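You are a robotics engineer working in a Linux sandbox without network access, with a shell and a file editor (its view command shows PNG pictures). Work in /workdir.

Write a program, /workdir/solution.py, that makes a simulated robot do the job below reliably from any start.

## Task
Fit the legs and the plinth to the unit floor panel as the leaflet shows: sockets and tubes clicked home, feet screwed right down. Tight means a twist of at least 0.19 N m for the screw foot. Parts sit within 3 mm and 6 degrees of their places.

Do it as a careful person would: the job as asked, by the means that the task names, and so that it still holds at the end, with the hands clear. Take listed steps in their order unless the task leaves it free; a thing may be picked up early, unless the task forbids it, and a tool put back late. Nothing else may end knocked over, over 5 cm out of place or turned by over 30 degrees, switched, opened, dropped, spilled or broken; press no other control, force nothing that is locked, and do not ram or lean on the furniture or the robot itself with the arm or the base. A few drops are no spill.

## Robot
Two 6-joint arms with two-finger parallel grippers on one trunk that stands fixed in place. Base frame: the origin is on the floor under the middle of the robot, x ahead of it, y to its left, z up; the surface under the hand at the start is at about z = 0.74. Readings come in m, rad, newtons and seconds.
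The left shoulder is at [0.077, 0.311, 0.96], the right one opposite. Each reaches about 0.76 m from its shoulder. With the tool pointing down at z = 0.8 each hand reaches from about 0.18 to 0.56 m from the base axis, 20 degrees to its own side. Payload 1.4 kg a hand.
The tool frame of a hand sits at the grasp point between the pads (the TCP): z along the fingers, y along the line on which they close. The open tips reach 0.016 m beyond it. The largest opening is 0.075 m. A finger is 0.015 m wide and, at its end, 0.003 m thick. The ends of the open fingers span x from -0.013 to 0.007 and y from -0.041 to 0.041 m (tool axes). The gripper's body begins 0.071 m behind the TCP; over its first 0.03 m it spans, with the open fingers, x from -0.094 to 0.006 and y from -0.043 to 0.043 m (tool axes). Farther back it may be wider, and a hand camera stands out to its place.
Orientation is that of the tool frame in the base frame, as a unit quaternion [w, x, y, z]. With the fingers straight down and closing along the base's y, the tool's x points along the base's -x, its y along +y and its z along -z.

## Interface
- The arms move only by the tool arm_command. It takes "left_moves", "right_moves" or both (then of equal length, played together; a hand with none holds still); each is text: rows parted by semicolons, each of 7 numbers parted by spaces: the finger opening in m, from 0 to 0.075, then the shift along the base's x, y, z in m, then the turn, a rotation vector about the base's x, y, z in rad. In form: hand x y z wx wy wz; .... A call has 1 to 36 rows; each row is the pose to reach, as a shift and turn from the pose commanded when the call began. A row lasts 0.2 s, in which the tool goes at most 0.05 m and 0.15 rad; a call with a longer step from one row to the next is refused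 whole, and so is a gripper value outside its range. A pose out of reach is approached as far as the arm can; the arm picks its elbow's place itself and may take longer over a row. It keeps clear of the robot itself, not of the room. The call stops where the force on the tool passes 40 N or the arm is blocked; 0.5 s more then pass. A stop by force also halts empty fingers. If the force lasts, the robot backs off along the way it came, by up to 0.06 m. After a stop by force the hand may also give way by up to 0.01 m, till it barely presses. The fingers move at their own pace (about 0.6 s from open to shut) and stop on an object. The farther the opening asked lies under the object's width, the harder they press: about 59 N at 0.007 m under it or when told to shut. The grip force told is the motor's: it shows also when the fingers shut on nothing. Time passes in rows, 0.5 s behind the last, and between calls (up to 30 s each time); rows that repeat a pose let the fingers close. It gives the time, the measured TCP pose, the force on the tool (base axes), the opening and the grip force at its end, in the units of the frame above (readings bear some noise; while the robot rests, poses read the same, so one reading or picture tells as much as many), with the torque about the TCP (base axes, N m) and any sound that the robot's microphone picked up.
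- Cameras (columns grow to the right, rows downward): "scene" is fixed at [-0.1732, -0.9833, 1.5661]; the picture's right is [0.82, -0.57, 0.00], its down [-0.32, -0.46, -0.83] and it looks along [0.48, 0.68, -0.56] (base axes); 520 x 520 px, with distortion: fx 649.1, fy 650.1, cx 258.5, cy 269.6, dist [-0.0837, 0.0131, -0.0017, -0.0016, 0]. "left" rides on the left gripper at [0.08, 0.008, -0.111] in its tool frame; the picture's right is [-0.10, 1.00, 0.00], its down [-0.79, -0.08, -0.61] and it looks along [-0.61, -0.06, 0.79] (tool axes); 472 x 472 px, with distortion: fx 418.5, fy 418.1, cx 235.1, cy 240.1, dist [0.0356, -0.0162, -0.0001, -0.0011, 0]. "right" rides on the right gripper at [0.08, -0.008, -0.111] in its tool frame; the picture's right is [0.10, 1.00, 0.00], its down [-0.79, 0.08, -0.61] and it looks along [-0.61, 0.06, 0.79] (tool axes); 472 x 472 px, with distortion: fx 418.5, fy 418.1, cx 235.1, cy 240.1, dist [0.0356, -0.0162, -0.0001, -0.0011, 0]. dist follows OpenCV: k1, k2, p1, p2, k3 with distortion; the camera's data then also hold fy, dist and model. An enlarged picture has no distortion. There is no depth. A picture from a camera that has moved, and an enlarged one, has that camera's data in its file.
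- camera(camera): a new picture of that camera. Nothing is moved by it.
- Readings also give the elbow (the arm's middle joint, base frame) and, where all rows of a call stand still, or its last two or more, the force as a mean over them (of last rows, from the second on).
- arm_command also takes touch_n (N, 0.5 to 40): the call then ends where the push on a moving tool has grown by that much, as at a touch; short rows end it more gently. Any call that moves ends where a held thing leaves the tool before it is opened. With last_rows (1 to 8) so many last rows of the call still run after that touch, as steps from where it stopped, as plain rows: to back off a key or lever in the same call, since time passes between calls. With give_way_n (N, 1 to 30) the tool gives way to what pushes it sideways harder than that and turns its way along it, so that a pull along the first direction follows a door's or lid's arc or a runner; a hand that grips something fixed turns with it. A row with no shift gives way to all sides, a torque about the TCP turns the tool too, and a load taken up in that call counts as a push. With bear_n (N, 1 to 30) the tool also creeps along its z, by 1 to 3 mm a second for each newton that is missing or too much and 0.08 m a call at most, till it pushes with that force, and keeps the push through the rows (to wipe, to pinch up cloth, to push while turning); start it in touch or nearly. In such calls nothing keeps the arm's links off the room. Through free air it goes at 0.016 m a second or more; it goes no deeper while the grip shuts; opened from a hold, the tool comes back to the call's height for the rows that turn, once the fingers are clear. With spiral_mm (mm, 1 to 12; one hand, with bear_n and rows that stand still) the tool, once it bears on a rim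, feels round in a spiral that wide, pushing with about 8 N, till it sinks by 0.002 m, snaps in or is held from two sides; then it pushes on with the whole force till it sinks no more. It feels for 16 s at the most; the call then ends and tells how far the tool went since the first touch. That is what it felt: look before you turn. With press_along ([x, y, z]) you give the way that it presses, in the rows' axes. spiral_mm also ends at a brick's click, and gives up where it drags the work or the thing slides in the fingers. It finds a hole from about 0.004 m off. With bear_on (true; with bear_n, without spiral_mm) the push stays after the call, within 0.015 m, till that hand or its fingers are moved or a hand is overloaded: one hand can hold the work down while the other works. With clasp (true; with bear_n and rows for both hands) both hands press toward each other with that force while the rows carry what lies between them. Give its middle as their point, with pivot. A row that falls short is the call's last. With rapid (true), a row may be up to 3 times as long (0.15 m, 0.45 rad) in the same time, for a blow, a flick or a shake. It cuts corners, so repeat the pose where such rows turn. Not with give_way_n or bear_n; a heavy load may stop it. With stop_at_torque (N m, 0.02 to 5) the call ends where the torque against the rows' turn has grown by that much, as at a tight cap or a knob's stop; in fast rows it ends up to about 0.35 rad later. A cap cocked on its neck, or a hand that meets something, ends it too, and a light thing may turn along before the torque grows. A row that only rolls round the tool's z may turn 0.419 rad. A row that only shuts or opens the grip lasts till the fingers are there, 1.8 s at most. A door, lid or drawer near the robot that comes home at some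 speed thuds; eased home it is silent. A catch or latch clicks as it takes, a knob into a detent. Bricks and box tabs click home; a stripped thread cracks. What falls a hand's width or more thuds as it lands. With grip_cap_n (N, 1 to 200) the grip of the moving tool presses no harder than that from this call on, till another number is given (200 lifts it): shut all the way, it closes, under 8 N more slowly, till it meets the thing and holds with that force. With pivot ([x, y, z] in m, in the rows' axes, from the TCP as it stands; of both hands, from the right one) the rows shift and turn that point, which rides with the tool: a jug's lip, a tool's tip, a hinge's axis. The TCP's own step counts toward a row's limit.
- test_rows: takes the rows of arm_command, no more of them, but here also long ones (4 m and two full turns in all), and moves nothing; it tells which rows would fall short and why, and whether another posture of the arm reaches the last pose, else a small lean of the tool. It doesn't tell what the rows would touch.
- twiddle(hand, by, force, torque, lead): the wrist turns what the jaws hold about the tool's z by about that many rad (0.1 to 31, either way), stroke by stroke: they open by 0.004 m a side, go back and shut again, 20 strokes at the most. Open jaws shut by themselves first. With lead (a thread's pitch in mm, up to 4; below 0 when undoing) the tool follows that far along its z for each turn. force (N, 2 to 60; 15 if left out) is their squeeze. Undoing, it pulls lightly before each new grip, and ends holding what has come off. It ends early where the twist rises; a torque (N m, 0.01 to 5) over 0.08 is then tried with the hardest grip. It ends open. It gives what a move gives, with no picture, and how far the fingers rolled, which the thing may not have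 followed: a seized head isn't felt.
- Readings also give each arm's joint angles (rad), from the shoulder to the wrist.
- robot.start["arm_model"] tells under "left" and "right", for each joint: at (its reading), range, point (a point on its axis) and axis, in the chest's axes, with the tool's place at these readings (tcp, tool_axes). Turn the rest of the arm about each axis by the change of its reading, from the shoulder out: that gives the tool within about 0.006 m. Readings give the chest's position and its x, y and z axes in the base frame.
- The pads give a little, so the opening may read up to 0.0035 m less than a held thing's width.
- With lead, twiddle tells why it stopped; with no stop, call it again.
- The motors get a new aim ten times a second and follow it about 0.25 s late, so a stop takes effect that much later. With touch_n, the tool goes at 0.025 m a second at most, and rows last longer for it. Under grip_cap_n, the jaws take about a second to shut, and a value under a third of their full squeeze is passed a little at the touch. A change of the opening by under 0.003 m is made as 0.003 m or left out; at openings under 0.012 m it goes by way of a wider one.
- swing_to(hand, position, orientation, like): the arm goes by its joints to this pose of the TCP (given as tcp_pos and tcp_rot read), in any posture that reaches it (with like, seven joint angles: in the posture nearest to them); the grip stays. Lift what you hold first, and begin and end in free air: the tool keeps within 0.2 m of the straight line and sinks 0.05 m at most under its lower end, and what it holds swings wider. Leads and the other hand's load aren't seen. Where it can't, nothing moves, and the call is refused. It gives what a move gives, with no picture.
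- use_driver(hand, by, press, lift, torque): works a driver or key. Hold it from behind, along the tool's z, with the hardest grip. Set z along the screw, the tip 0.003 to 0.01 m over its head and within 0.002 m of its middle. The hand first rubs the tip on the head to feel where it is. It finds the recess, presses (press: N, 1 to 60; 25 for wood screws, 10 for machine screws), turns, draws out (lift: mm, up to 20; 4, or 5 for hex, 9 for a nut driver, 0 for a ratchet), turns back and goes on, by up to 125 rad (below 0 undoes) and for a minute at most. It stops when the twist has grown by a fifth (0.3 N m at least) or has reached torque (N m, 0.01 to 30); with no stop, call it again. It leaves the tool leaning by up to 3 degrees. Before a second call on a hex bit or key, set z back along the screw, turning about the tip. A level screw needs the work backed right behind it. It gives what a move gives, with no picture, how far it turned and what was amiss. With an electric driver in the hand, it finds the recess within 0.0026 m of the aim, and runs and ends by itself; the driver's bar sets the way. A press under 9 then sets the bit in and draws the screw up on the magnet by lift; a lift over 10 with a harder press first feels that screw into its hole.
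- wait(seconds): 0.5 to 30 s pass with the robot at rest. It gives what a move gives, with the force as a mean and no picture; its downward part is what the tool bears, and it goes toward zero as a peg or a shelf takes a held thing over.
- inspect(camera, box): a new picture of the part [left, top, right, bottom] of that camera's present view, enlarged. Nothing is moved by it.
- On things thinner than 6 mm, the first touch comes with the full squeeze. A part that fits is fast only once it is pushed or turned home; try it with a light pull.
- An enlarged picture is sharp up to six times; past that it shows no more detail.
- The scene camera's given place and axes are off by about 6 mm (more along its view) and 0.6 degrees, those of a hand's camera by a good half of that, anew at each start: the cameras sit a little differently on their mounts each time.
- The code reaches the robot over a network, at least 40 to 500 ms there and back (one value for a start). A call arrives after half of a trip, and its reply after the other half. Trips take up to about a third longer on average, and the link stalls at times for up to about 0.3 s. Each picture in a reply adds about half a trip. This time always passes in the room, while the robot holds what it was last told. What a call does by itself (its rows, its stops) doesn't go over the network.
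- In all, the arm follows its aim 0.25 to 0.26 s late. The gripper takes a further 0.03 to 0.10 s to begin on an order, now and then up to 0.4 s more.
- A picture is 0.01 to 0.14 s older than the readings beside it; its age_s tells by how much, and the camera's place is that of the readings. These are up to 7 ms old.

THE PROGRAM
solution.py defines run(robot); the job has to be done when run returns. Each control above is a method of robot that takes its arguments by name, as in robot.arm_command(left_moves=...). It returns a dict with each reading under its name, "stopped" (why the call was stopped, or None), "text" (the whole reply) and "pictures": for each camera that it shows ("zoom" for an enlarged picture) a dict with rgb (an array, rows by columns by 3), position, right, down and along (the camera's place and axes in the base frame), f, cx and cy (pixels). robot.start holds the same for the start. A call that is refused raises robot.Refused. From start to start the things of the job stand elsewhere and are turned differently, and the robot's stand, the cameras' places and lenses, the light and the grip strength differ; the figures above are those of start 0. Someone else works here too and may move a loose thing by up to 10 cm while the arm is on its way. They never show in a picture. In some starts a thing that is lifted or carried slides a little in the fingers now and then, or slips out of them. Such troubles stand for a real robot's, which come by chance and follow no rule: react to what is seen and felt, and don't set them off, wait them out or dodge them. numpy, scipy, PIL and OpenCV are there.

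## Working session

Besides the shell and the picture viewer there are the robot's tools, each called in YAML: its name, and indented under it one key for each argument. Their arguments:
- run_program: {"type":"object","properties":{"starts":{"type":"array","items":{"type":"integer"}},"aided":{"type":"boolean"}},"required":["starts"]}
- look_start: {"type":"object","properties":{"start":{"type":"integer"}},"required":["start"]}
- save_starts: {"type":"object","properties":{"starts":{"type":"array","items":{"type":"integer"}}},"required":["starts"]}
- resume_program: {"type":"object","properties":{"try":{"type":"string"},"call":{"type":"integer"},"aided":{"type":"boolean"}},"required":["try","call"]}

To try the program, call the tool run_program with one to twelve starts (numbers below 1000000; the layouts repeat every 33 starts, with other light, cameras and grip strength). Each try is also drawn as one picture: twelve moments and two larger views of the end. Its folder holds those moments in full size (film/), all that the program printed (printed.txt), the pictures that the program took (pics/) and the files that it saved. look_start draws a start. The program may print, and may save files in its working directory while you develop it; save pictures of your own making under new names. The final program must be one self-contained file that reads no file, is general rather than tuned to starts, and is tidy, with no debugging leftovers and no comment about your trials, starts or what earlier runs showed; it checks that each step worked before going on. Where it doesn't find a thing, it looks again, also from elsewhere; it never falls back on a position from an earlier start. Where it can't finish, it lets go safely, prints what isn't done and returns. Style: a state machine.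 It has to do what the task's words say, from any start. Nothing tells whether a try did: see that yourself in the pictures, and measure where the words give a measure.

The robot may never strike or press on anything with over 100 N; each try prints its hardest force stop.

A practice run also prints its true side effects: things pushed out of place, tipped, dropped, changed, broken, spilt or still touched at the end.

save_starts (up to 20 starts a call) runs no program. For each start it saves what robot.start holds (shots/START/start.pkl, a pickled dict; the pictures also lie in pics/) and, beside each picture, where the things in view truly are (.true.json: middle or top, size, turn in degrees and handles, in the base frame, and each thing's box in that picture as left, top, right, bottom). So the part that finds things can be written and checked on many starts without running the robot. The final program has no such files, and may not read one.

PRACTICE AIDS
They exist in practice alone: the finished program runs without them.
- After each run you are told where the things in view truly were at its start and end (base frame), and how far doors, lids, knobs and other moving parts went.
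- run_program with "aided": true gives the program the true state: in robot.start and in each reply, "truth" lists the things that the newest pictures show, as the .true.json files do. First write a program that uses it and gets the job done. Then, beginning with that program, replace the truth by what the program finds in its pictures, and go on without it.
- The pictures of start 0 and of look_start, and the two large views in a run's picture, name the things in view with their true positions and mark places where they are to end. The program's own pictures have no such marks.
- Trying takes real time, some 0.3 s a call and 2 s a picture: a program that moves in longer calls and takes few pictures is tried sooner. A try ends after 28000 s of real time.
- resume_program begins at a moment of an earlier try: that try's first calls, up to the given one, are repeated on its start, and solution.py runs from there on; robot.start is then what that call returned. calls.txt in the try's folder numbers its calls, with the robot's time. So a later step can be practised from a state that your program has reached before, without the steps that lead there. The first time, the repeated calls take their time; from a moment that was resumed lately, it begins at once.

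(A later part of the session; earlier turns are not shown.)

View /tmp/a.png

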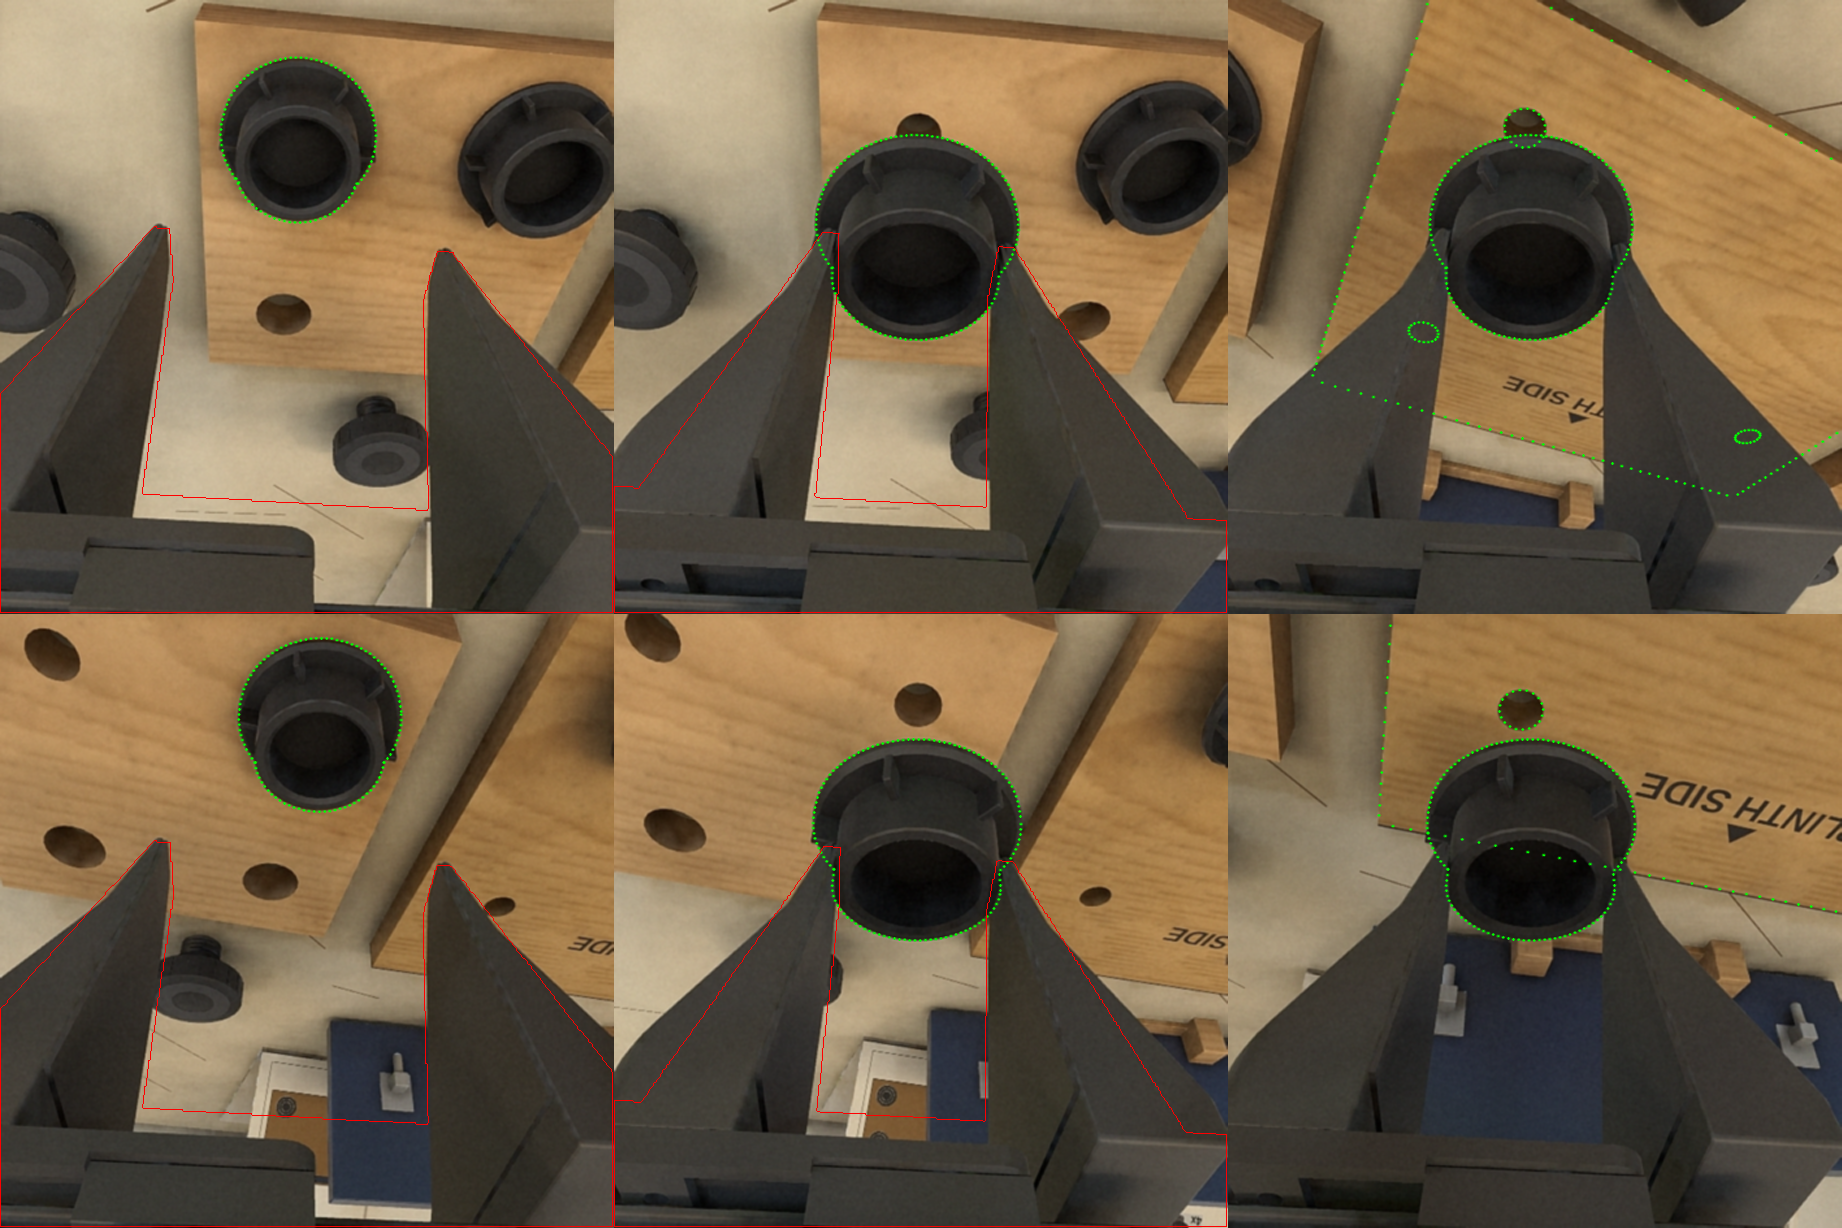

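resume_program:
  try: "014_start0"
  call: 109
  aided: true

```text
start 0: the program ran to its end; ended at 240 s after 27 calls; force stops 0; side effects: leg socket1 is still touched; picture: runs/015_start0/film.png
truly, at the start (base frame, m): unit floor panel middle [0.501, -0.015, 0.749], turned -88.0 degrees; plinth clip middle [0.542, 0.445, 0.748], turned -51.0 degrees; plinth clip middle [0.399, -0.47, 0.748], turned 49.0 degrees; short navy plinth middle [0.702, -0.009, 0.805], turned -85.0 degrees; leg socket middle [0.483, 0.308, 0.768], turned -93.0 degrees; leg tube middle [0.37, 0.21, 0.756], turned 180.0 degrees; screw foot middle [0.657, 0.243, 0.76], turned 87.0 degrees; leg socket middle [0.472, -0.235, 0.768], turned -90.0 degrees; leg tube middle [0.346, -0.135, 0.756], turned -103.0 degrees; screw foot middle [0.539, -0.442, 0.76], turned -22.0 degrees; leg socket middle [0.479, 0.22, 0.768], turned -93.0 degrees; leg tube middle [0.369, 0.306, 0.756], turned -60.0 degrees; screw foot middle [0.35, 0.388, 0.76], turned -84.0 degrees; leg socket middle [0.472, -0.323, 0.768], turned -90.0 degrees; leg tube middle [0.352, -0.299, 0.756], turned -131.0 degrees; screw foot middle [0.651, -0.26, 0.76], turned -146.0 degrees
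truly, at the end (base frame, m): unit floor panel middle [0.492, -0.017, 0.749], turned -91.0 degrees; plinth clip middle [0.542, 0.445, 0.748], turned -51.0 degrees; plinth clip middle [0.399, -0.47, 0.748], turned 49.0 degrees; short navy plinth middle [0.702, -0.009, 0.805], turned -85.0 degrees; leg socket middle [0.483, 0.308, 0.768], turned -93.0 degrees; leg tube middle [0.37, 0.21, 0.756], turned 180.0 degrees; screw foot middle [0.657, 0.243, 0.76], turned 87.0 degrees; leg socket middle [0.537, -0.123, 0.764], turned -93.0 degrees; leg tube middle [0.346, -0.135, 0.756], turned -103.0 degrees; screw foot middle [0.539, -0.442, 0.76], turned -22.0 degrees; leg tube middle [0.369, 0.306, 0.756], turned -60.0 degrees; screw foot middle [0.35, 0.388, 0.76], turned -84.0 degrees; leg socket middle [0.416, -0.121, 0.764], turned -80.0 degrees; leg tube middle [0.352, -0.299, 0.756], turned -131.0 degrees; screw foot middle [0.651, -0.26, 0.76], turned -146.0 degrees; leg parts holder middle [0.516, -0.279, 0.751], turned -90.0 degrees
```

```bash
cd /workdir; cut -c1-700 $(ls -d runs/0*|tail -1)/trace.txt; cat dev/x5.py; cat dev/x4.py
```

```text
[84 204s] 0 dlag [ 1.37  0.    0.   -0.11  0.11  0.06] dtau [1.74 0.13 0.25 0.19 0.42 0.1 ] w [-7.6  -5.2  10.2  -0.01 -0.07 -0.05]
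[85 205s] 0 dlag [-2.4  -0.   -0.   -0.   -2.41  0.11] dtau [-3.1   1.24  1.17  0.64 -0.8  -0.12] w [-7.5   1.   11.8  -0.19 -0.21  0.03]
[86 207s] 0 dlag [ 1.6   0.    0.    0.    0.29 -0.11] dtau [ 1.53 -0.27  0.32  0.45  0.31  0.02] w [-4.4  -0.9  10.6  -0.03 -0.09 -0.01]
[87 208s] 1 dlag [ 0.    1.66  0.4  -0.29  0.    0.11] dtau [ 0.56  1.09 -0.87 -1.49  0.18  0.09] w [-10.5   -4.3   15.1   -0.06  -0.12   0.  ]
[88 209s] 1 dlag [-0.   -3.77 -0.   -0.69 -0.   -0.  ] dtau [-0.49 -1.83  1.44  2.46 -0.11 -0.1 ] w [ 0.    0.6   7.7  -0.09 -0.03 -0.02]
[89 211s] 1 dlag [0.   1.89 0.   0.   0.   0.  ] dtau [ 0.19  0.53 -0.93 -1.27  0.03  0.03] w [-5.2  -1.7  10.7  -0.08 -0.03 -0.02]
[90 212s] 2 dlag [0.   0.   1.89 0.   0.   0.  ] dtau [-0.49  2.93  3.27  1.9  -0.15 -0.06] w [ 1.9   1.9  14.1  -0.15  0.07 -0.01]
[91 214s] 2 dlag [-0.   -0.52 -2.8  -0.97 -0.   -0.  ] dtau [ 0.26 -4.96 -5.86 -3.64  0.05  0.06] w [-12.    -3.7    9.    -0.04  -0.04  -0.03]
[92 215s] 2 dlag [0.   0.11 1.71 0.29 0.   0.  ] dtau [-0.29  4.95  6.29  4.09 -0.11 -0.13] w [ 3.7   2.7  13.4  -0.1   0.09 -0.05]
[93 216s] 3 dlag [ 0.   -0.11  0.11  1.89  0.    0.  ] dtau [ 0.44 -1.22 -2.4  -1.86  0.12  0.12] w [-3.9  -1.1  13.5  -0.02 -0.07  0.  ]
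[94 218s] 3 dlag [-0.    0.11 -0.11 -3.77 -0.   -0.  ] dtau [-0.23  1.15  1.95  1.39 -0.07 -0.04] w [ 2.2   1.6  14.   -0.11  0.15  0.01]
[95 219s] 3 dlag [ 0.   -0.11  0.    1.89  0.    0.  ] dtau [-0.42 -1.42 -1.94 -1.26 -0.08 -0.05] w [-3.5   0.5  12.8  -0.1  -0.02 -0.05]
[96 220s] 4 dlag [0.   0.   0.   0.   1.71 0.  ] dtau [ 0.26 -0.74 -1.25 -0.93  0.14  0.08] w [-7.1  -1.4  12.6  -0.14 -0.09 -0.03]
[97 222s] 4 dlag [-0.17  0.11 -0.   -0.   -3.2  -0.  ] dtau [ 0.24  1.46  2.37  1.75 -0.14  0.  ] w [ 0.1   0.6  13.1   0.05  0.05  0.05]
[98 223s] 4 dlag [0.11 0.   0.   0.   1.89 0.  ] dtau [ 0.51 -0.27 -0.24 -0.15  0.3  -0.04] w [ 0.1  -0.2  12.8  -0.11  0.07 -0.07]
[99 224s] 5 dlag [-0.11  0.    0.    0.    0.11  1.31] dtau [-0.76 -0.11 -0.65 -0.6  -0.25  0.15] w [-3.   -0.2  13.4  -0.07 -0.01  0.13]
[100 226s] 5 dlag [-0.   -0.   -0.   -0.   -0.29 -2.22] dtau [ 0.02  0.14  0.34  0.24 -0.   -0.26] w [-1.8   0.7  13.4  -0.1   0.09 -0.11]
[101 227s] 5 dlag [0.   0.   0.   0.   0.   1.83] dtau [0.59 0.84 1.26 0.95 0.17 0.23] w [ 2.    0.5  13.7  -0.05  0.01  0.08]
[101 227s] K [ 69.2513  36.9286 128.3701 -19.2343   8.3092   6.7792]
[101 227s] [[ 69.2  -3.7  12.7  14.7  14.6   2.6]
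 [  9.   26.3 -23.3 -38.4   2.3   1.6]
 [ -9.4 113.4 143.2  92.4  -2.7  -2.2]
 [  2.7 -26.  -43.5 -31.2   0.9   0.8]
 [  0.2 -22.6 -37.4 -28.1   3.7   0.2]
 [  1.7   7.7   6.1   3.9   0.1   6.9]]
[102 228s] 12 tool [ 0.5477 -0.129   0.7868] F [-3.9  0.  12. ] M [-0.11  0.08  0.04] w 0.0398 | 
[103 230s] 16 tool [ 0.5458 -0.1273  0.7857] F [-3.5 -0.8 14.4] M [-0.06 -0.05  0.04] w 0.0398 | 
[104 231s] 20 tool [ 0.5431 -0.1278  0.7843] F [-2.8 -1.  18. ] M [ 0.03 -0.17 -0.05] w 0.0398 | 
[105 233s] 24 tool [ 0.5406 -0.1295  0.7804] F [ 0.1  0.2 24.9] M [ 0.26 -0.31  0.12] w 0.0398 | heard: snap
[106 234s] 28 tool [ 0.5385 -0.1288  0.7753] F [-3.2 -2.1 26.7] M [ 0.28 -0.29  0.03] w 0.0398 | 
[107 236s] 32 tool [ 0.538  -0.1301  0.7733] F [-3.8 -0.6 31.7] M [-0.23 -0.33  0.07] w 0.0398 | 
[108 238s] 0 tool [ 0.5315 -0.1305  0.7862] F [10.2  2.6  3.4] M [ 0.16 -0.26 -0.12] w 0.0393 | 
[109 240s] 0 tool [ 0.5366 -0.1316  0.7886] F [5.3 3.1 0.5] M [-0.36  0.27 -0.02] w 0.0393 | 
[110 240s] [{'name': 'leg socket', 'centre': [0.537, -0.123, 0.764], 'size': [0.056, 0.056, 0.036], 'yaw': -93.0, 'tilt': 0, 'foot_top_z': [0.746, 0.782]}, {'name': 'leg socket', 'centre': [0.416, -0.121, 0.764], 'size': [0.056, 0.056, 0.036], 'yaw': -80.0, 'tilt': 0, 'foot_top_z': [0.746, 0.782]}] [{'name': 'unit floor panel', 'centre': [0.492, -0.017, 0.749], 'size': [0.3, 0.23, 0.018], 'yaw': -91.0, 'tilt': 0, 'foot_top_z': [0.74, 0.758]}]
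[110 240s] cpu 0.1348
def jac(arm):
    L = arm.links(arm.read); A = np.array([axis_of(L[j], a) for j, a in enumerate('zyyyzx')]); P = np.array([origin(l) for l in L[:6]])
    return np.c_[np.cross(A, origin(L[-1]) - P), A].T
def jstep(rig, arm, d, rows=3, **kw):
    u = arm.u + d; tw = between(arm.forward(arm.u), arm.forward(u)); arm.u = u; n = int(max(norm(tw[:3]) / 0.04, norm(tw[3:]) / 0.12)) + 1
    r = rig.robot.arm_command(**{arm.name + '_moves': as_rows(arm.opening, [tw * min(1, (k + 1) / n) for k in range(n + rows - 1)])}, **kw); arm.note(r); return r
def body(robot):
    rig, panel = load_cal(robot, '012_start0'); arm = rig.arms[0]; arm.note(robot.start); arm.opening = 0.0; arm.u = arm.read + np.array([0, 3, 0, 0, 0, 0]) * DEG
    rec = []
    for j in range(6):
        for d in (2, -4, 2):
            a0 = arm.read; w0 = np.r_[arm.force, arm.torque]; jstep(rig, arm, np.eye(6)[j] * d * DEG); w = np.r_[arm.force, arm.torque]
            lag = np.eye(6)[j] * d * DEG - (arm.read - a0); tau = -jac(arm).T @ (w - w0); rec.append((lag, tau)); say(j, 'dlag', (lag / DEG).round(2), 'dtau', tau.round(2), 'w', w)
    L, T = np.array(rec).transpose(1, 0, 2); K = (L * T).sum(0) / (L * L).sum(0); say('K', K); say(np.linalg.lstsq(L, T)[0].round(1))
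    K = np.maximum(K, [20, 50, 50, 8, 5, 5])
    for f in (12, 16, 20, 24, 28, 32, 0, 0):
        w = np.r_[arm.force, arm.torque]; r = jstep(rig, arm, 0.8 * jac(arm).T @ (w - np.r_[0, 0, f, 0, 0, 0]) / K); show(arm, r, f)
    rig.look(arm); say(true_things(robot.truth, 'socket'), true_things(robot.truth, 'panel'))
def run(robot): dev_run(robot, body)
def show(arm, r, label=''):
    say(label, 'tool', origin(arm.tool), 'F', arm.force, 'M', arm.torque, 'w', arm.width, '|', ' '.join(l for l in r['text'].split('\n') if not l.startswith(('left_', 'right_', 'chest', 'clock', 'left joints', 'right joints')))[:400])
def load_cal(robot, run):
    rig, views, panel, truth, n = undump(f'/workdir/runs/{run}/cal.pkl'); robot.n0 = n; rig.frames = {'left': (472, 472), 'right': (472, 472), 'scene': (520, 520)}
    rig.things = [Thing(PLATFORM, shift()), Thing(ROOM, shift(*origin(panel)[:2], TABLE)), Thing(PANEL, panel)] + things_from_truth(truth, panel)
    return rig, rig.things[2]
def line(rig, arm, T, step=0.015, hold=2, **kw): return drive(rig.robot, {arm: arm.solve(glide(arm.tool, T, step))[0]}, hold, **kw)
def stand(rig, arm, rows=1, **kw):
    r = rig.robot.arm_command(**{arm.name + '_moves': as_rows(arm.opening, np.zeros((rows, 6)))}, **kw); arm.note(r)
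    if 'bear_n' in kw: arm.lag = np.zeros(6)
    return r
def pick(rig, arm, thing, target, rise, name):
    styles = grip_styles(thing.kind); op = opening_for(thing.kind); G = YAWS[:, None] @ styles
    a = effort(arm, thing.pose @ G, 0.02, rig.things, op); b = effort(arm, target @ G, rise, rig.obstacles(thing), op)
    tot = a + (b if thing.kind is CLIP else b.min(0)); i, j = np.unravel_index(np.argmin(tot), tot.shape); g = G[i, j]
    say('pick', name, tot[i, j], 'yaw', i * 10, 'tilt', lean_of(g @ spin('x', np.pi)) / DEG)
    arm.opening = op; rig.travel(arm, arm.solve(way_out(thing.pose @ g, 0.02)[1])[0]); v = rig.look(arm)
    f = Fit([v], thing.kind, thing.pose, [0.01, 0.01, 0.001, 0, 0, 0.1 if thing.kind is not SOCKET else 0], (20, 12, 6, 3, 2)); say('fit', (origin(f.pose) - origin(thing.pose)) * 1e3, f.matched, f.share); thing.pose = f.pose
    T = thing.pose @ g; drive(rig.robot, {arm: arm.solve(np.vstack([glide(arm.tool, way_out(T, 0.02)[0]), glide(way_out(T, 0.02)[0], T)]))[0]}); say('miss', between(arm.tool, T) * 1e3)
    rig.settle(arm, T, 0.002); say('miss', between(arm.tool, T) * 1e3)
    arm.opening = 0.0; show(arm, stand(rig, arm), 'shut'); arm.load = Thing(thing.kind, inverse(arm.tool) @ thing.pose); rig.things.remove(thing)
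    T = arm.tool; show(arm, drive(rig.robot, {arm: arm.solve(np.vstack([glide(T, way_out(T, 0.025)[0]), glide(*way_out(T, 0.025))]))[0]}), 'lifted')
    w = rig.look(arm); f = Fit([w], thing.kind, w.tool @ arm.load.pose, [0.003] * 3 + [0.04] * 3, (12, 6, 3, 2)); say('inhand', between(w.tool @ arm.load.pose, f.pose) * 1e3, f.matched, f.share, f.doubt * 1e3)
    arm.load.pose = inverse(w.tool) @ f.pose; dump((v, thing, w, Thing(thing.kind, f.pose)), name + '_pick.pkl')
def bring(rig, arm, target, rise):
    tools = target @ (YAWS if arm.load.kind is not CLIP else np.eye(4)[None]) @ inverse(arm.load.pose); c = effort(arm, tools, rise, rig.things, opening_for(arm.load.kind)); i = np.argmin(c); say('put', c[i], i * 10)
    rig.travel(arm, arm.solve(way_out(tools[i], rise)[1])[0]); return tools[i]
def body(robot):
    rig, panel = load_cal(robot, '012_start0')
    for arm, hole in ((rig.arms[0], 3), (rig.arms[0], 1)):
        thing = min((t for t in rig.things if t.kind is SOCKET and t.pose[2, 3] > 0.76), key=lambda t: norm(t.middle - arm.base)); target = panel.pose @ shift(*HOLES[hole])
        pick(rig, arm, thing, target, 0.02, f's{hole}')
        T = bring(rig, arm, target, 0.02); v = rig.look(arm)
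        f = Fit([v], PANEL, panel.pose, [0.005, 0.005, 0.001, 0.003, 0.003, 0.02], (12, 8, 5, 3, 2), [Thing(SOCKET, v.tool @ arm.load.pose)]); say('panel', between(panel.pose, f.pose) * 1e3, f.matched, f.share)
        T = moved(T, origin(f.pose @ shift(*HOLES[hole])) - origin(target)); dump((v, Thing(PANEL, f.pose), Thing(SOCKET, v.tool @ arm.load.pose)), f's{hole}_put.pkl')
        mid = moved(T, 0.03 * UP); show(arm, drive(robot, {arm: arm.solve(np.vstack([glide(arm.tool, mid), glide(mid, moved(T, 0.015 * UP), 0.005)]))[0]}), 'above'); say('miss', between(arm.tool, T) * 1e3)
        show(arm, stand(rig, arm, 3, bear_n=25, spiral_mm=5, press_along=[0, 0, -1]), 'spiral'); say('miss', between(arm.tool, T) * 1e3)
        rig.look(arm); arm.opening = 0.068; show(arm, stand(rig, arm), 'open'); say('miss', between(arm.tool, T) * 1e3); arm.load = None
        show(arm, line(rig, arm, way_out(T, 0.02)[1]), 'back'); rig.look(arm); say(true_things(robot.truth, 'socket'), true_things(robot.truth, 'panel'))
        thing.pose = target; rig.things.append(thing)
    dump((rig, panel, robot.n), 'state.pkl')
def run(robot): dev_run(robot, body)
```

```bash
cd /workdir; wc src/*.py; cat src/00_head.py src/10_geometry.py src/20_arm.py src/30_things.py
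```

```text
   16    54   366 src/00_head.py
   83   308  2365 src/10_geometry.py
  162   962  7758 src/20_arm.py
   62   439  3448 src/30_things.py
  226  1548 13037 src/40_vision.py
  154   971  7704 src/50_planner.py
   66   286  2762 src/60_rig.py
   81   546  4489 src/65_calibration.py
  850  5114 41929 total
"""Fits the legs and the plinth to the unit floor panel, in the order of the leaflet."""
import itertools

import cv2
import numpy as np
from scipy.optimize import least_squares
from scipy.spatial.transform import Rotation

cv2.setNumThreads(1)
DEG = np.pi / 180
UP = np.array([0.0, 0.0, 1.0])
TABLE = 0.74


class Setback(Exception):
    """A step did not work."""
# ---------------------------------------------------------------- poses (4 x 4, singly or stacked)

def shift(x=0.0, y=0.0, z=0.0):
    pose = np.tile(np.eye(4), np.broadcast(x, y, z).shape + (1, 1))
    pose[..., 0, 3], pose[..., 1, 3], pose[..., 2, 3] = x, y, z
    return pose


def spin(axis, angle):
    i, j = {"x": (1, 2), "y": (2, 0), "z": (0, 1)}[axis]
    pose = np.tile(np.eye(4), np.shape(angle) + (1, 1))
    pose[..., i, i] = pose[..., j, j] = np.cos(angle)
    pose[..., j, i] = np.sin(angle)
    pose[..., i, j] = -np.sin(angle)
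    return pose


def inverse(pose):
    return np.linalg.inv(pose)


def place(pose, points):
    return points @ np.swapaxes(pose[..., :3, :3], -1, -2) + pose[..., None, :3, 3]


def origin(pose):
    return pose[..., :3, 3]


def axis_of(pose, axis):
    return pose[..., :3, "xyz".index(axis)]


def heading(pose):
    return np.arctan2(pose[..., 1, 0], pose[..., 0, 0])


def lean_of(pose):
    return np.arccos(np.clip(pose[..., 2, 2], -1, 1))


def moved(pose, by):
    pose = pose.copy()
    pose[..., :3, 3] += by
    return pose


def twisted(pose, twist, pivot):
    """The pose turned about the pivot by twist[3:] and shifted by twist[:3]."""
    turn = Rotation.from_rotvec(twist[3:]).as_matrix()
    change = shift(*(pivot + twist[:3] - turn @ pivot))
    change[:3, :3] = turn
    return change @ pose


def between(start, end):
    """Shift and rotation vector that lead from one pose to another."""
    turn = end[..., :3, :3] @ np.swapaxes(start[..., :3, :3], -1, -2)
    return np.concatenate([origin(end) - origin(start), Rotation.from_matrix(turn).as_rotvec()], -1)


def glide(start, end, step=0.01):
    """Poses along the straight way from start to end, without the start."""
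    twist = between(start, end)
    count = int(max(norm(twist[:3]), 0.25 * norm(twist[3:])) / step) + 1
    return np.array([twisted(start, twist * k / count, origin(start)) for k in range(1, count + 1)])


def norm(vectors):
    return np.linalg.norm(vectors, axis=-1)


def wrapped(angle):
    return (angle + np.pi) % (2 * np.pi) - np.pi


def grid(*values):
    return [v.ravel() for v in np.meshgrid(*values, indexing="ij")]


def pointing(yaw, tilt):
    """Tool axes with the fingers down, tilted away from the hand camera, then turned by yaw."""
    return spin("z", yaw) @ spin("y", np.pi - np.asarray(tilt))
# ---------------------------------------------------------------- the arms

UPPER_ARM = 0.264
FOREARM = np.array([0.245, 0.06])
WRIST = 0.074
HAND = shift(0.1663, 0, -0.044) @ spin("y", np.pi / 2)
LOWEST = np.array([-2.0, -1.0, -1.5, -1.536, -1.536, -2.059])
HIGHEST = np.array([2.0, 2.0, 1.45, 1.536, 1.536, 2.059])
OPEN = 0.075


class Arm:
    """Kinematics of one arm, and the gap between its readings, its commands and where it truly is.

    The links lie off the readings by an offset, by sag under their weight and by play in the gears.
    The readings trail the commands by up to a dead band; lag says how much of it (-1 to 1) is taken up.
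    """

    GEAR_PLAY = np.array([0.14, 0.09, 0.03, 0.0, 0.07, 0.02]) * DEG
    LOAD_FRICTION = np.array([0, 0.11, 0.06, 0, 0, 0])

    def __init__(self, name, start):
        self.name = name
        self.side = 1 if name == "left" else -1
        self.base = np.array([0.06, 0.3 * self.side, 0.96])
        self.offset = np.zeros(6)
        self.flex = np.array([0, 0.05, 0.05, 1.0, 0.7, 0]) * DEG
        self.friction = np.array([0.38, 0.75, 0.85, 0.9, 0.72, 0.78]) * DEG
        self.lag = np.zeros(6)
        self.opening = OPEN
        self.load = None
        self.note(start)
        self.given_mount = inverse(self.forward(self.read)) @ camera_pose(start["pictures"][name])
        self.mount = self.given_mount

    def note(self, reply):
        q = reply[self.name + "_joint angles"]
        self.read = np.array([-self.side * q[0], q[1], q[3] - np.pi / 2, q[4],
                              self.side * (q[5] - np.pi / 2), -self.side * q[6]])
        self.force = np.array(reply[self.name + "_force"])
        self.torque = np.array(reply[self.name + "_ft_torque"])
        self.width = reply[self.name + "_gripper_width"]

    def links(self, joints):
        """The frames behind each joint, and the tool's."""
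        q = np.moveaxis(joints, -1, 0)
        steps = [shift(*self.base) @ spin("z", q[0]), shift(0.02) @ spin("y", q[1]),
                 shift(z=UPPER_ARM) @ spin("y", q[2]), shift(FOREARM[0], 0, FOREARM[1]) @ spin("y", q[3]),
                 shift(WRIST) @ spin("z", q[4]), spin("x", q[5]), HAND]
        return list(itertools.accumulate(steps, np.matmul))

    def forward(self, joints):
        return self.links(joints)[-1]

    def solve(self, tool):
        """Joint angles for tool poses, and how far (rad) they keep from all limits; below 0: out of reach."""
        wrist = tool @ inverse(HAND)
        x, y, z = np.moveaxis(origin(wrist) - self.base, -1, 0)
        swing = np.arctan2(y, x)
        m = spin("z", -swing) @ wrist
        pitch = np.arctan2(-m[..., 2, 0], m[..., 0, 0])
        pitch = np.where(pitch < -2, pitch + 2 * np.pi, pitch)
        out, rise = np.hypot(x, y) - 0.02 - WRIST * np.cos(pitch), z + WRIST * np.sin(pitch)
        span, fore = np.hypot(out, rise), norm(FOREARM)
        at_shoulder = np.arccos(np.clip((UPPER_ARM ** 2 + span ** 2 - fore ** 2) / (2 * UPPER_ARM * span), -1, 1))
        at_wrist = np.arccos(np.clip((fore ** 2 + span ** 2 - UPPER_ARM ** 2) / (2 * fore * span), -1, 1))
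        shoulder = np.pi / 2 - np.arctan2(rise, out) - at_shoulder
        slope = np.arctan2(FOREARM[1], FOREARM[0]) - np.arctan2(rise, out) + at_wrist
        joints = np.stack([swing, shoulder, slope - shoulder, pitch - slope, np.arcsin(np.clip(m[..., 1, 0], -1, 1)),
                           np.arctan2(-m[..., 1, 2], m[..., 1, 1])], -1)
        read = joints - self.offset
        room = np.minimum(read - LOWEST, HIGHEST - read).min(-1)
        room = np.minimum(room, 1.4 - np.abs(joints[..., 4]))
        return joints, np.minimum(room, 8 * (UPPER_ARM + fore - span))

    def gravity(self, joints):
        links = self.links(joints)
        weights = [(origin(links[2]), 1.15), (origin(links[3]), 0.75), (origin(links[4]), 0.55),
                   (origin(links[5]) + 0.06 * axis_of(links[5], "x"), 0.7)]
        moments = [sum(np.sum(axis_of(links[j], axis) * np.cross(at - origin(links[j]), -9.81 * mass * UP), -1)
                       for at, mass in weights[min(max(j - 1, 0), 3):]) for j, axis in enumerate("zyyyzx")]
        return np.stack(moments, -1)

    def bias(self, joints):
        return self.offset + self.flex * self.gravity(joints)

    def band(self, joints):
        return self.friction * (1 + self.LOAD_FRICTION * np.abs(self.gravity(joints)))

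    def slack(self, lag):
        return -self.GEAR_PLAY * np.clip(lag, -1, 1)

    def true(self, read, lag):
        return read + self.bias(read + self.offset) + self.slack(lag)

    @property
    def joints(self):
        return self.true(self.read, self.lag)

    @property
    def tool(self):
        return self.forward(self.joints)

    def aims(self, path):
        """Commands that take the links along a path of true joint angles, and the lag at each."""
        wanted = np.vstack([self.read + self.slack(self.lag), path - self.bias(path)])
        lags = [self.lag]
        for step in np.diff(wanted, axis=0):
            lags.append(np.clip(lags[-1] + step / (0.08 * DEG), np.minimum(lags[-1], -1), np.maximum(lags[-1], 1)))
        lags = np.array(lags)
        return wanted - self.slack(lags) + lags * self.band(wanted), lags

    def observe(self, reply, aim, lag):
        """Takes the readings after a command, and learns the dead bands from joints that turned round."""
        before, lag_before = self.read, self.lag
        self.note(reply)
        if aim is None:
            self.lag = np.zeros(6)
            return
        went, seen = self.read - before, (aim - self.read) / self.band(self.read)
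        dragged = (np.abs(went) > 0.3 * DEG) & (np.abs(lag) > 0.95)
        turned = dragged & (np.abs(went) > DEG) & (lag * lag_before < -0.7)
        far = min(1.0, 0.3 + np.abs(went).max() / (15 * DEG))
        self.friction = self.friction * (1 + (0.2 - 0.12 * far) * turned * np.clip((np.abs(seen) - 1) / 2, -0.3, 0.3))
        self.lag = np.clip(seen + far * dragged * (np.sign(lag) - seen), -1.3, 1.3)


def drive(robot, paths, hold=2, **options):
    """Sends arms along paths of true joint angles (of equal length) and returns the last reply."""
    plans = {arm: np.hstack(arm.aims(np.atleast_2d(path))) for arm, path in paths.items()}
    needs = []
    for arm, plan in plans.items():
        tools = arm.forward(plan[:, :6])
        steps = between(tools[:-1], tools[1:])
        needs += [norm(steps[:, :3]) / 0.045, norm(steps[:, 3:]) / 0.135]
    counts = np.max(needs, 0).astype(int) + 1
    ticks = np.concatenate([[0]] + [k + np.arange(1, n + 1) / n for k, n in enumerate(counts)] + [[len(counts)] * hold])
    plans = {arm: np.array([np.interp(ticks, np.arange(len(plan)), column) for column in plan.T]).T
             for arm, plan in plans.items()}
    for first in range(0, len(ticks) - 1, 36):
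        last = min(first + 36, len(ticks) - 1)
        moves = {}
        for arm, plan in plans.items():
            tools = arm.forward(plan[first:last + 1, :6])
            moves[arm.name + "_moves"] = as_rows(arm.opening, between(tools[0], tools[1:]))
        reply = robot.arm_command(**moves, **options)
        unknown = reply["stopped"] or "out of reach" in reply["text"] or "bear_n" in options
        for arm, plan in plans.items():
            arm.observe(reply, None if unknown else plan[last, :6], plan[last, 6:])
        if reply["stopped"]:
            break
    return reply


def as_rows(opening, twists):
    return "; ".join(" ".join(f"{value:.5f}" for value in (opening, *twist)) for twist in twists)


def camera_pose(picture):
    pose = shift(*picture["position"])
    pose[:3, :3] = Rotation.from_matrix(np.c_[picture["right"], picture["down"], picture["along"]]).as_matrix()
    return pose
# ---------------------------------------------------------------- the things, as sets of convex pieces

class Piece:
    """A box, or an upright cylinder, in the frame of its thing; given in mm."""

    def __init__(self, xs, ys, zs, is_round=False):
        bounds = np.array([xs, ys, zs]) / 1000
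        self.centre, self.half, self.is_round = bounds.mean(1), np.abs(bounds[:, 1] - bounds[:, 0]) / 2, is_round
        around = np.arange(40) * np.pi / 20
        base = np.c_[np.cos(around), np.sin(around)] if is_round else [(1, 1), (1, -1), (-1, -1), (-1, 1)]
        self.corners = self.centre + self.half * np.array([(x, y, z) for z in (-1, 1) for x, y in base])

    def distance(self, points):
        offset = np.abs(points - self.centre)
        if self.is_round:
            beyond = np.stack([norm(offset[..., :2]) - self.half[0], offset[..., 2] - self.half[2]], -1)
        else:
            beyond = offset - self.half
        return norm(np.maximum(beyond, 0)) + np.minimum(beyond.max(-1), 0)


def cylinder(radius, low, high, x=0, y=0):
    return Piece((x - radius, x + radius), (y - radius, y + radius), (low, high), True)


class Kind:
    def __init__(self, name, tone, pieces):
        self.name, self.tone, self.pieces = name, tone, pieces
        self.corners = np.vstack([piece.corners for piece in pieces])
        self.middle = (self.corners.min(0) + self.corners.max(0)) / 2
        self.radius = norm(self.corners - self.middle).max()
        self.skin = np.vstack([piece.corners[::5 if piece.is_round else 1] for piece in pieces])


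class Thing:
    def __init__(self, kind, pose):
        self.kind, self.pose = kind, pose

    @property
    def middle(self):
        return place(self.pose, self.kind.middle[None])[0]


# Panel: origin in the middle of its top, y to the plinth side. Socket: origin under the flange. Tube: origin at the
# closed end. Foot: origin at the end of the thread. Clip: origin under the ring, y to the eye. Plinth: origin in the
# middle of its lower edge, pins toward -y.
HOLES = np.array([(-0.105, 0.048, 0), (0.105, 0.048, 0), (-0.105, -0.075, 0), (0.105, -0.075, 0)])
HOLE_RADIUS = 0.0075
PANEL = Kind("panel", "wood", [Piece((-150, 150), (-115, 115), (-18, 0))])
HOLDER = Kind("holder", "wood", [Piece((-80, 80), (-80, 80), (-22, 0))])
SOCKET = Kind("socket", "black", [cylinder(7, -12, 0), cylinder(28, 0, 4), cylinder(21, 4, 24)])
TUBE = Kind("tube", "black", [cylinder(16, 0, 100)])
FOOT = Kind("foot", "black", [cylinder(11, 0, 16), cylinder(16, 16, 24), cylinder(27.5, 24, 40)])
CLIP = Kind("clip", "grey", [cylinder(21, 0, 16), cylinder(8, 0, 16, y=36), Piece((-4, 4), (20, 30), (0, 16))])
PLINTH = Kind("plinth", "navy", [Piece((-150, 150), (-8, 8), (0, 120))])
PLATFORM = Kind("platform", None, [Piece((-110, 165), (-425, 425), (700, 835)), cylinder(35, 830, 1600, x=-70),
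                                   cylinder(55, 830, 1000, 60, -300), cylinder(55, 830, 1000, 60, 300)])
UNSEEN = Kind("unseen things", None, [Piece((150, 1100), (-800, 800), (700, 885)),
                                      Piece((640, 1100), (-800, 800), (700, 1100)),
                                      Piece((-400, 1100), (590, 800), (700, 1600))])
ROOM = Kind("walls and leaflet", None, [Piece((-900, 700), (745, 900), (0, 900)), Piece((520, 700), (-900, 900), (0, 900)),
                                        Piece((295, 520), (-230, 230), (0, 80)), Piece((335, 520), (-230, 230), (0, 330))])
```

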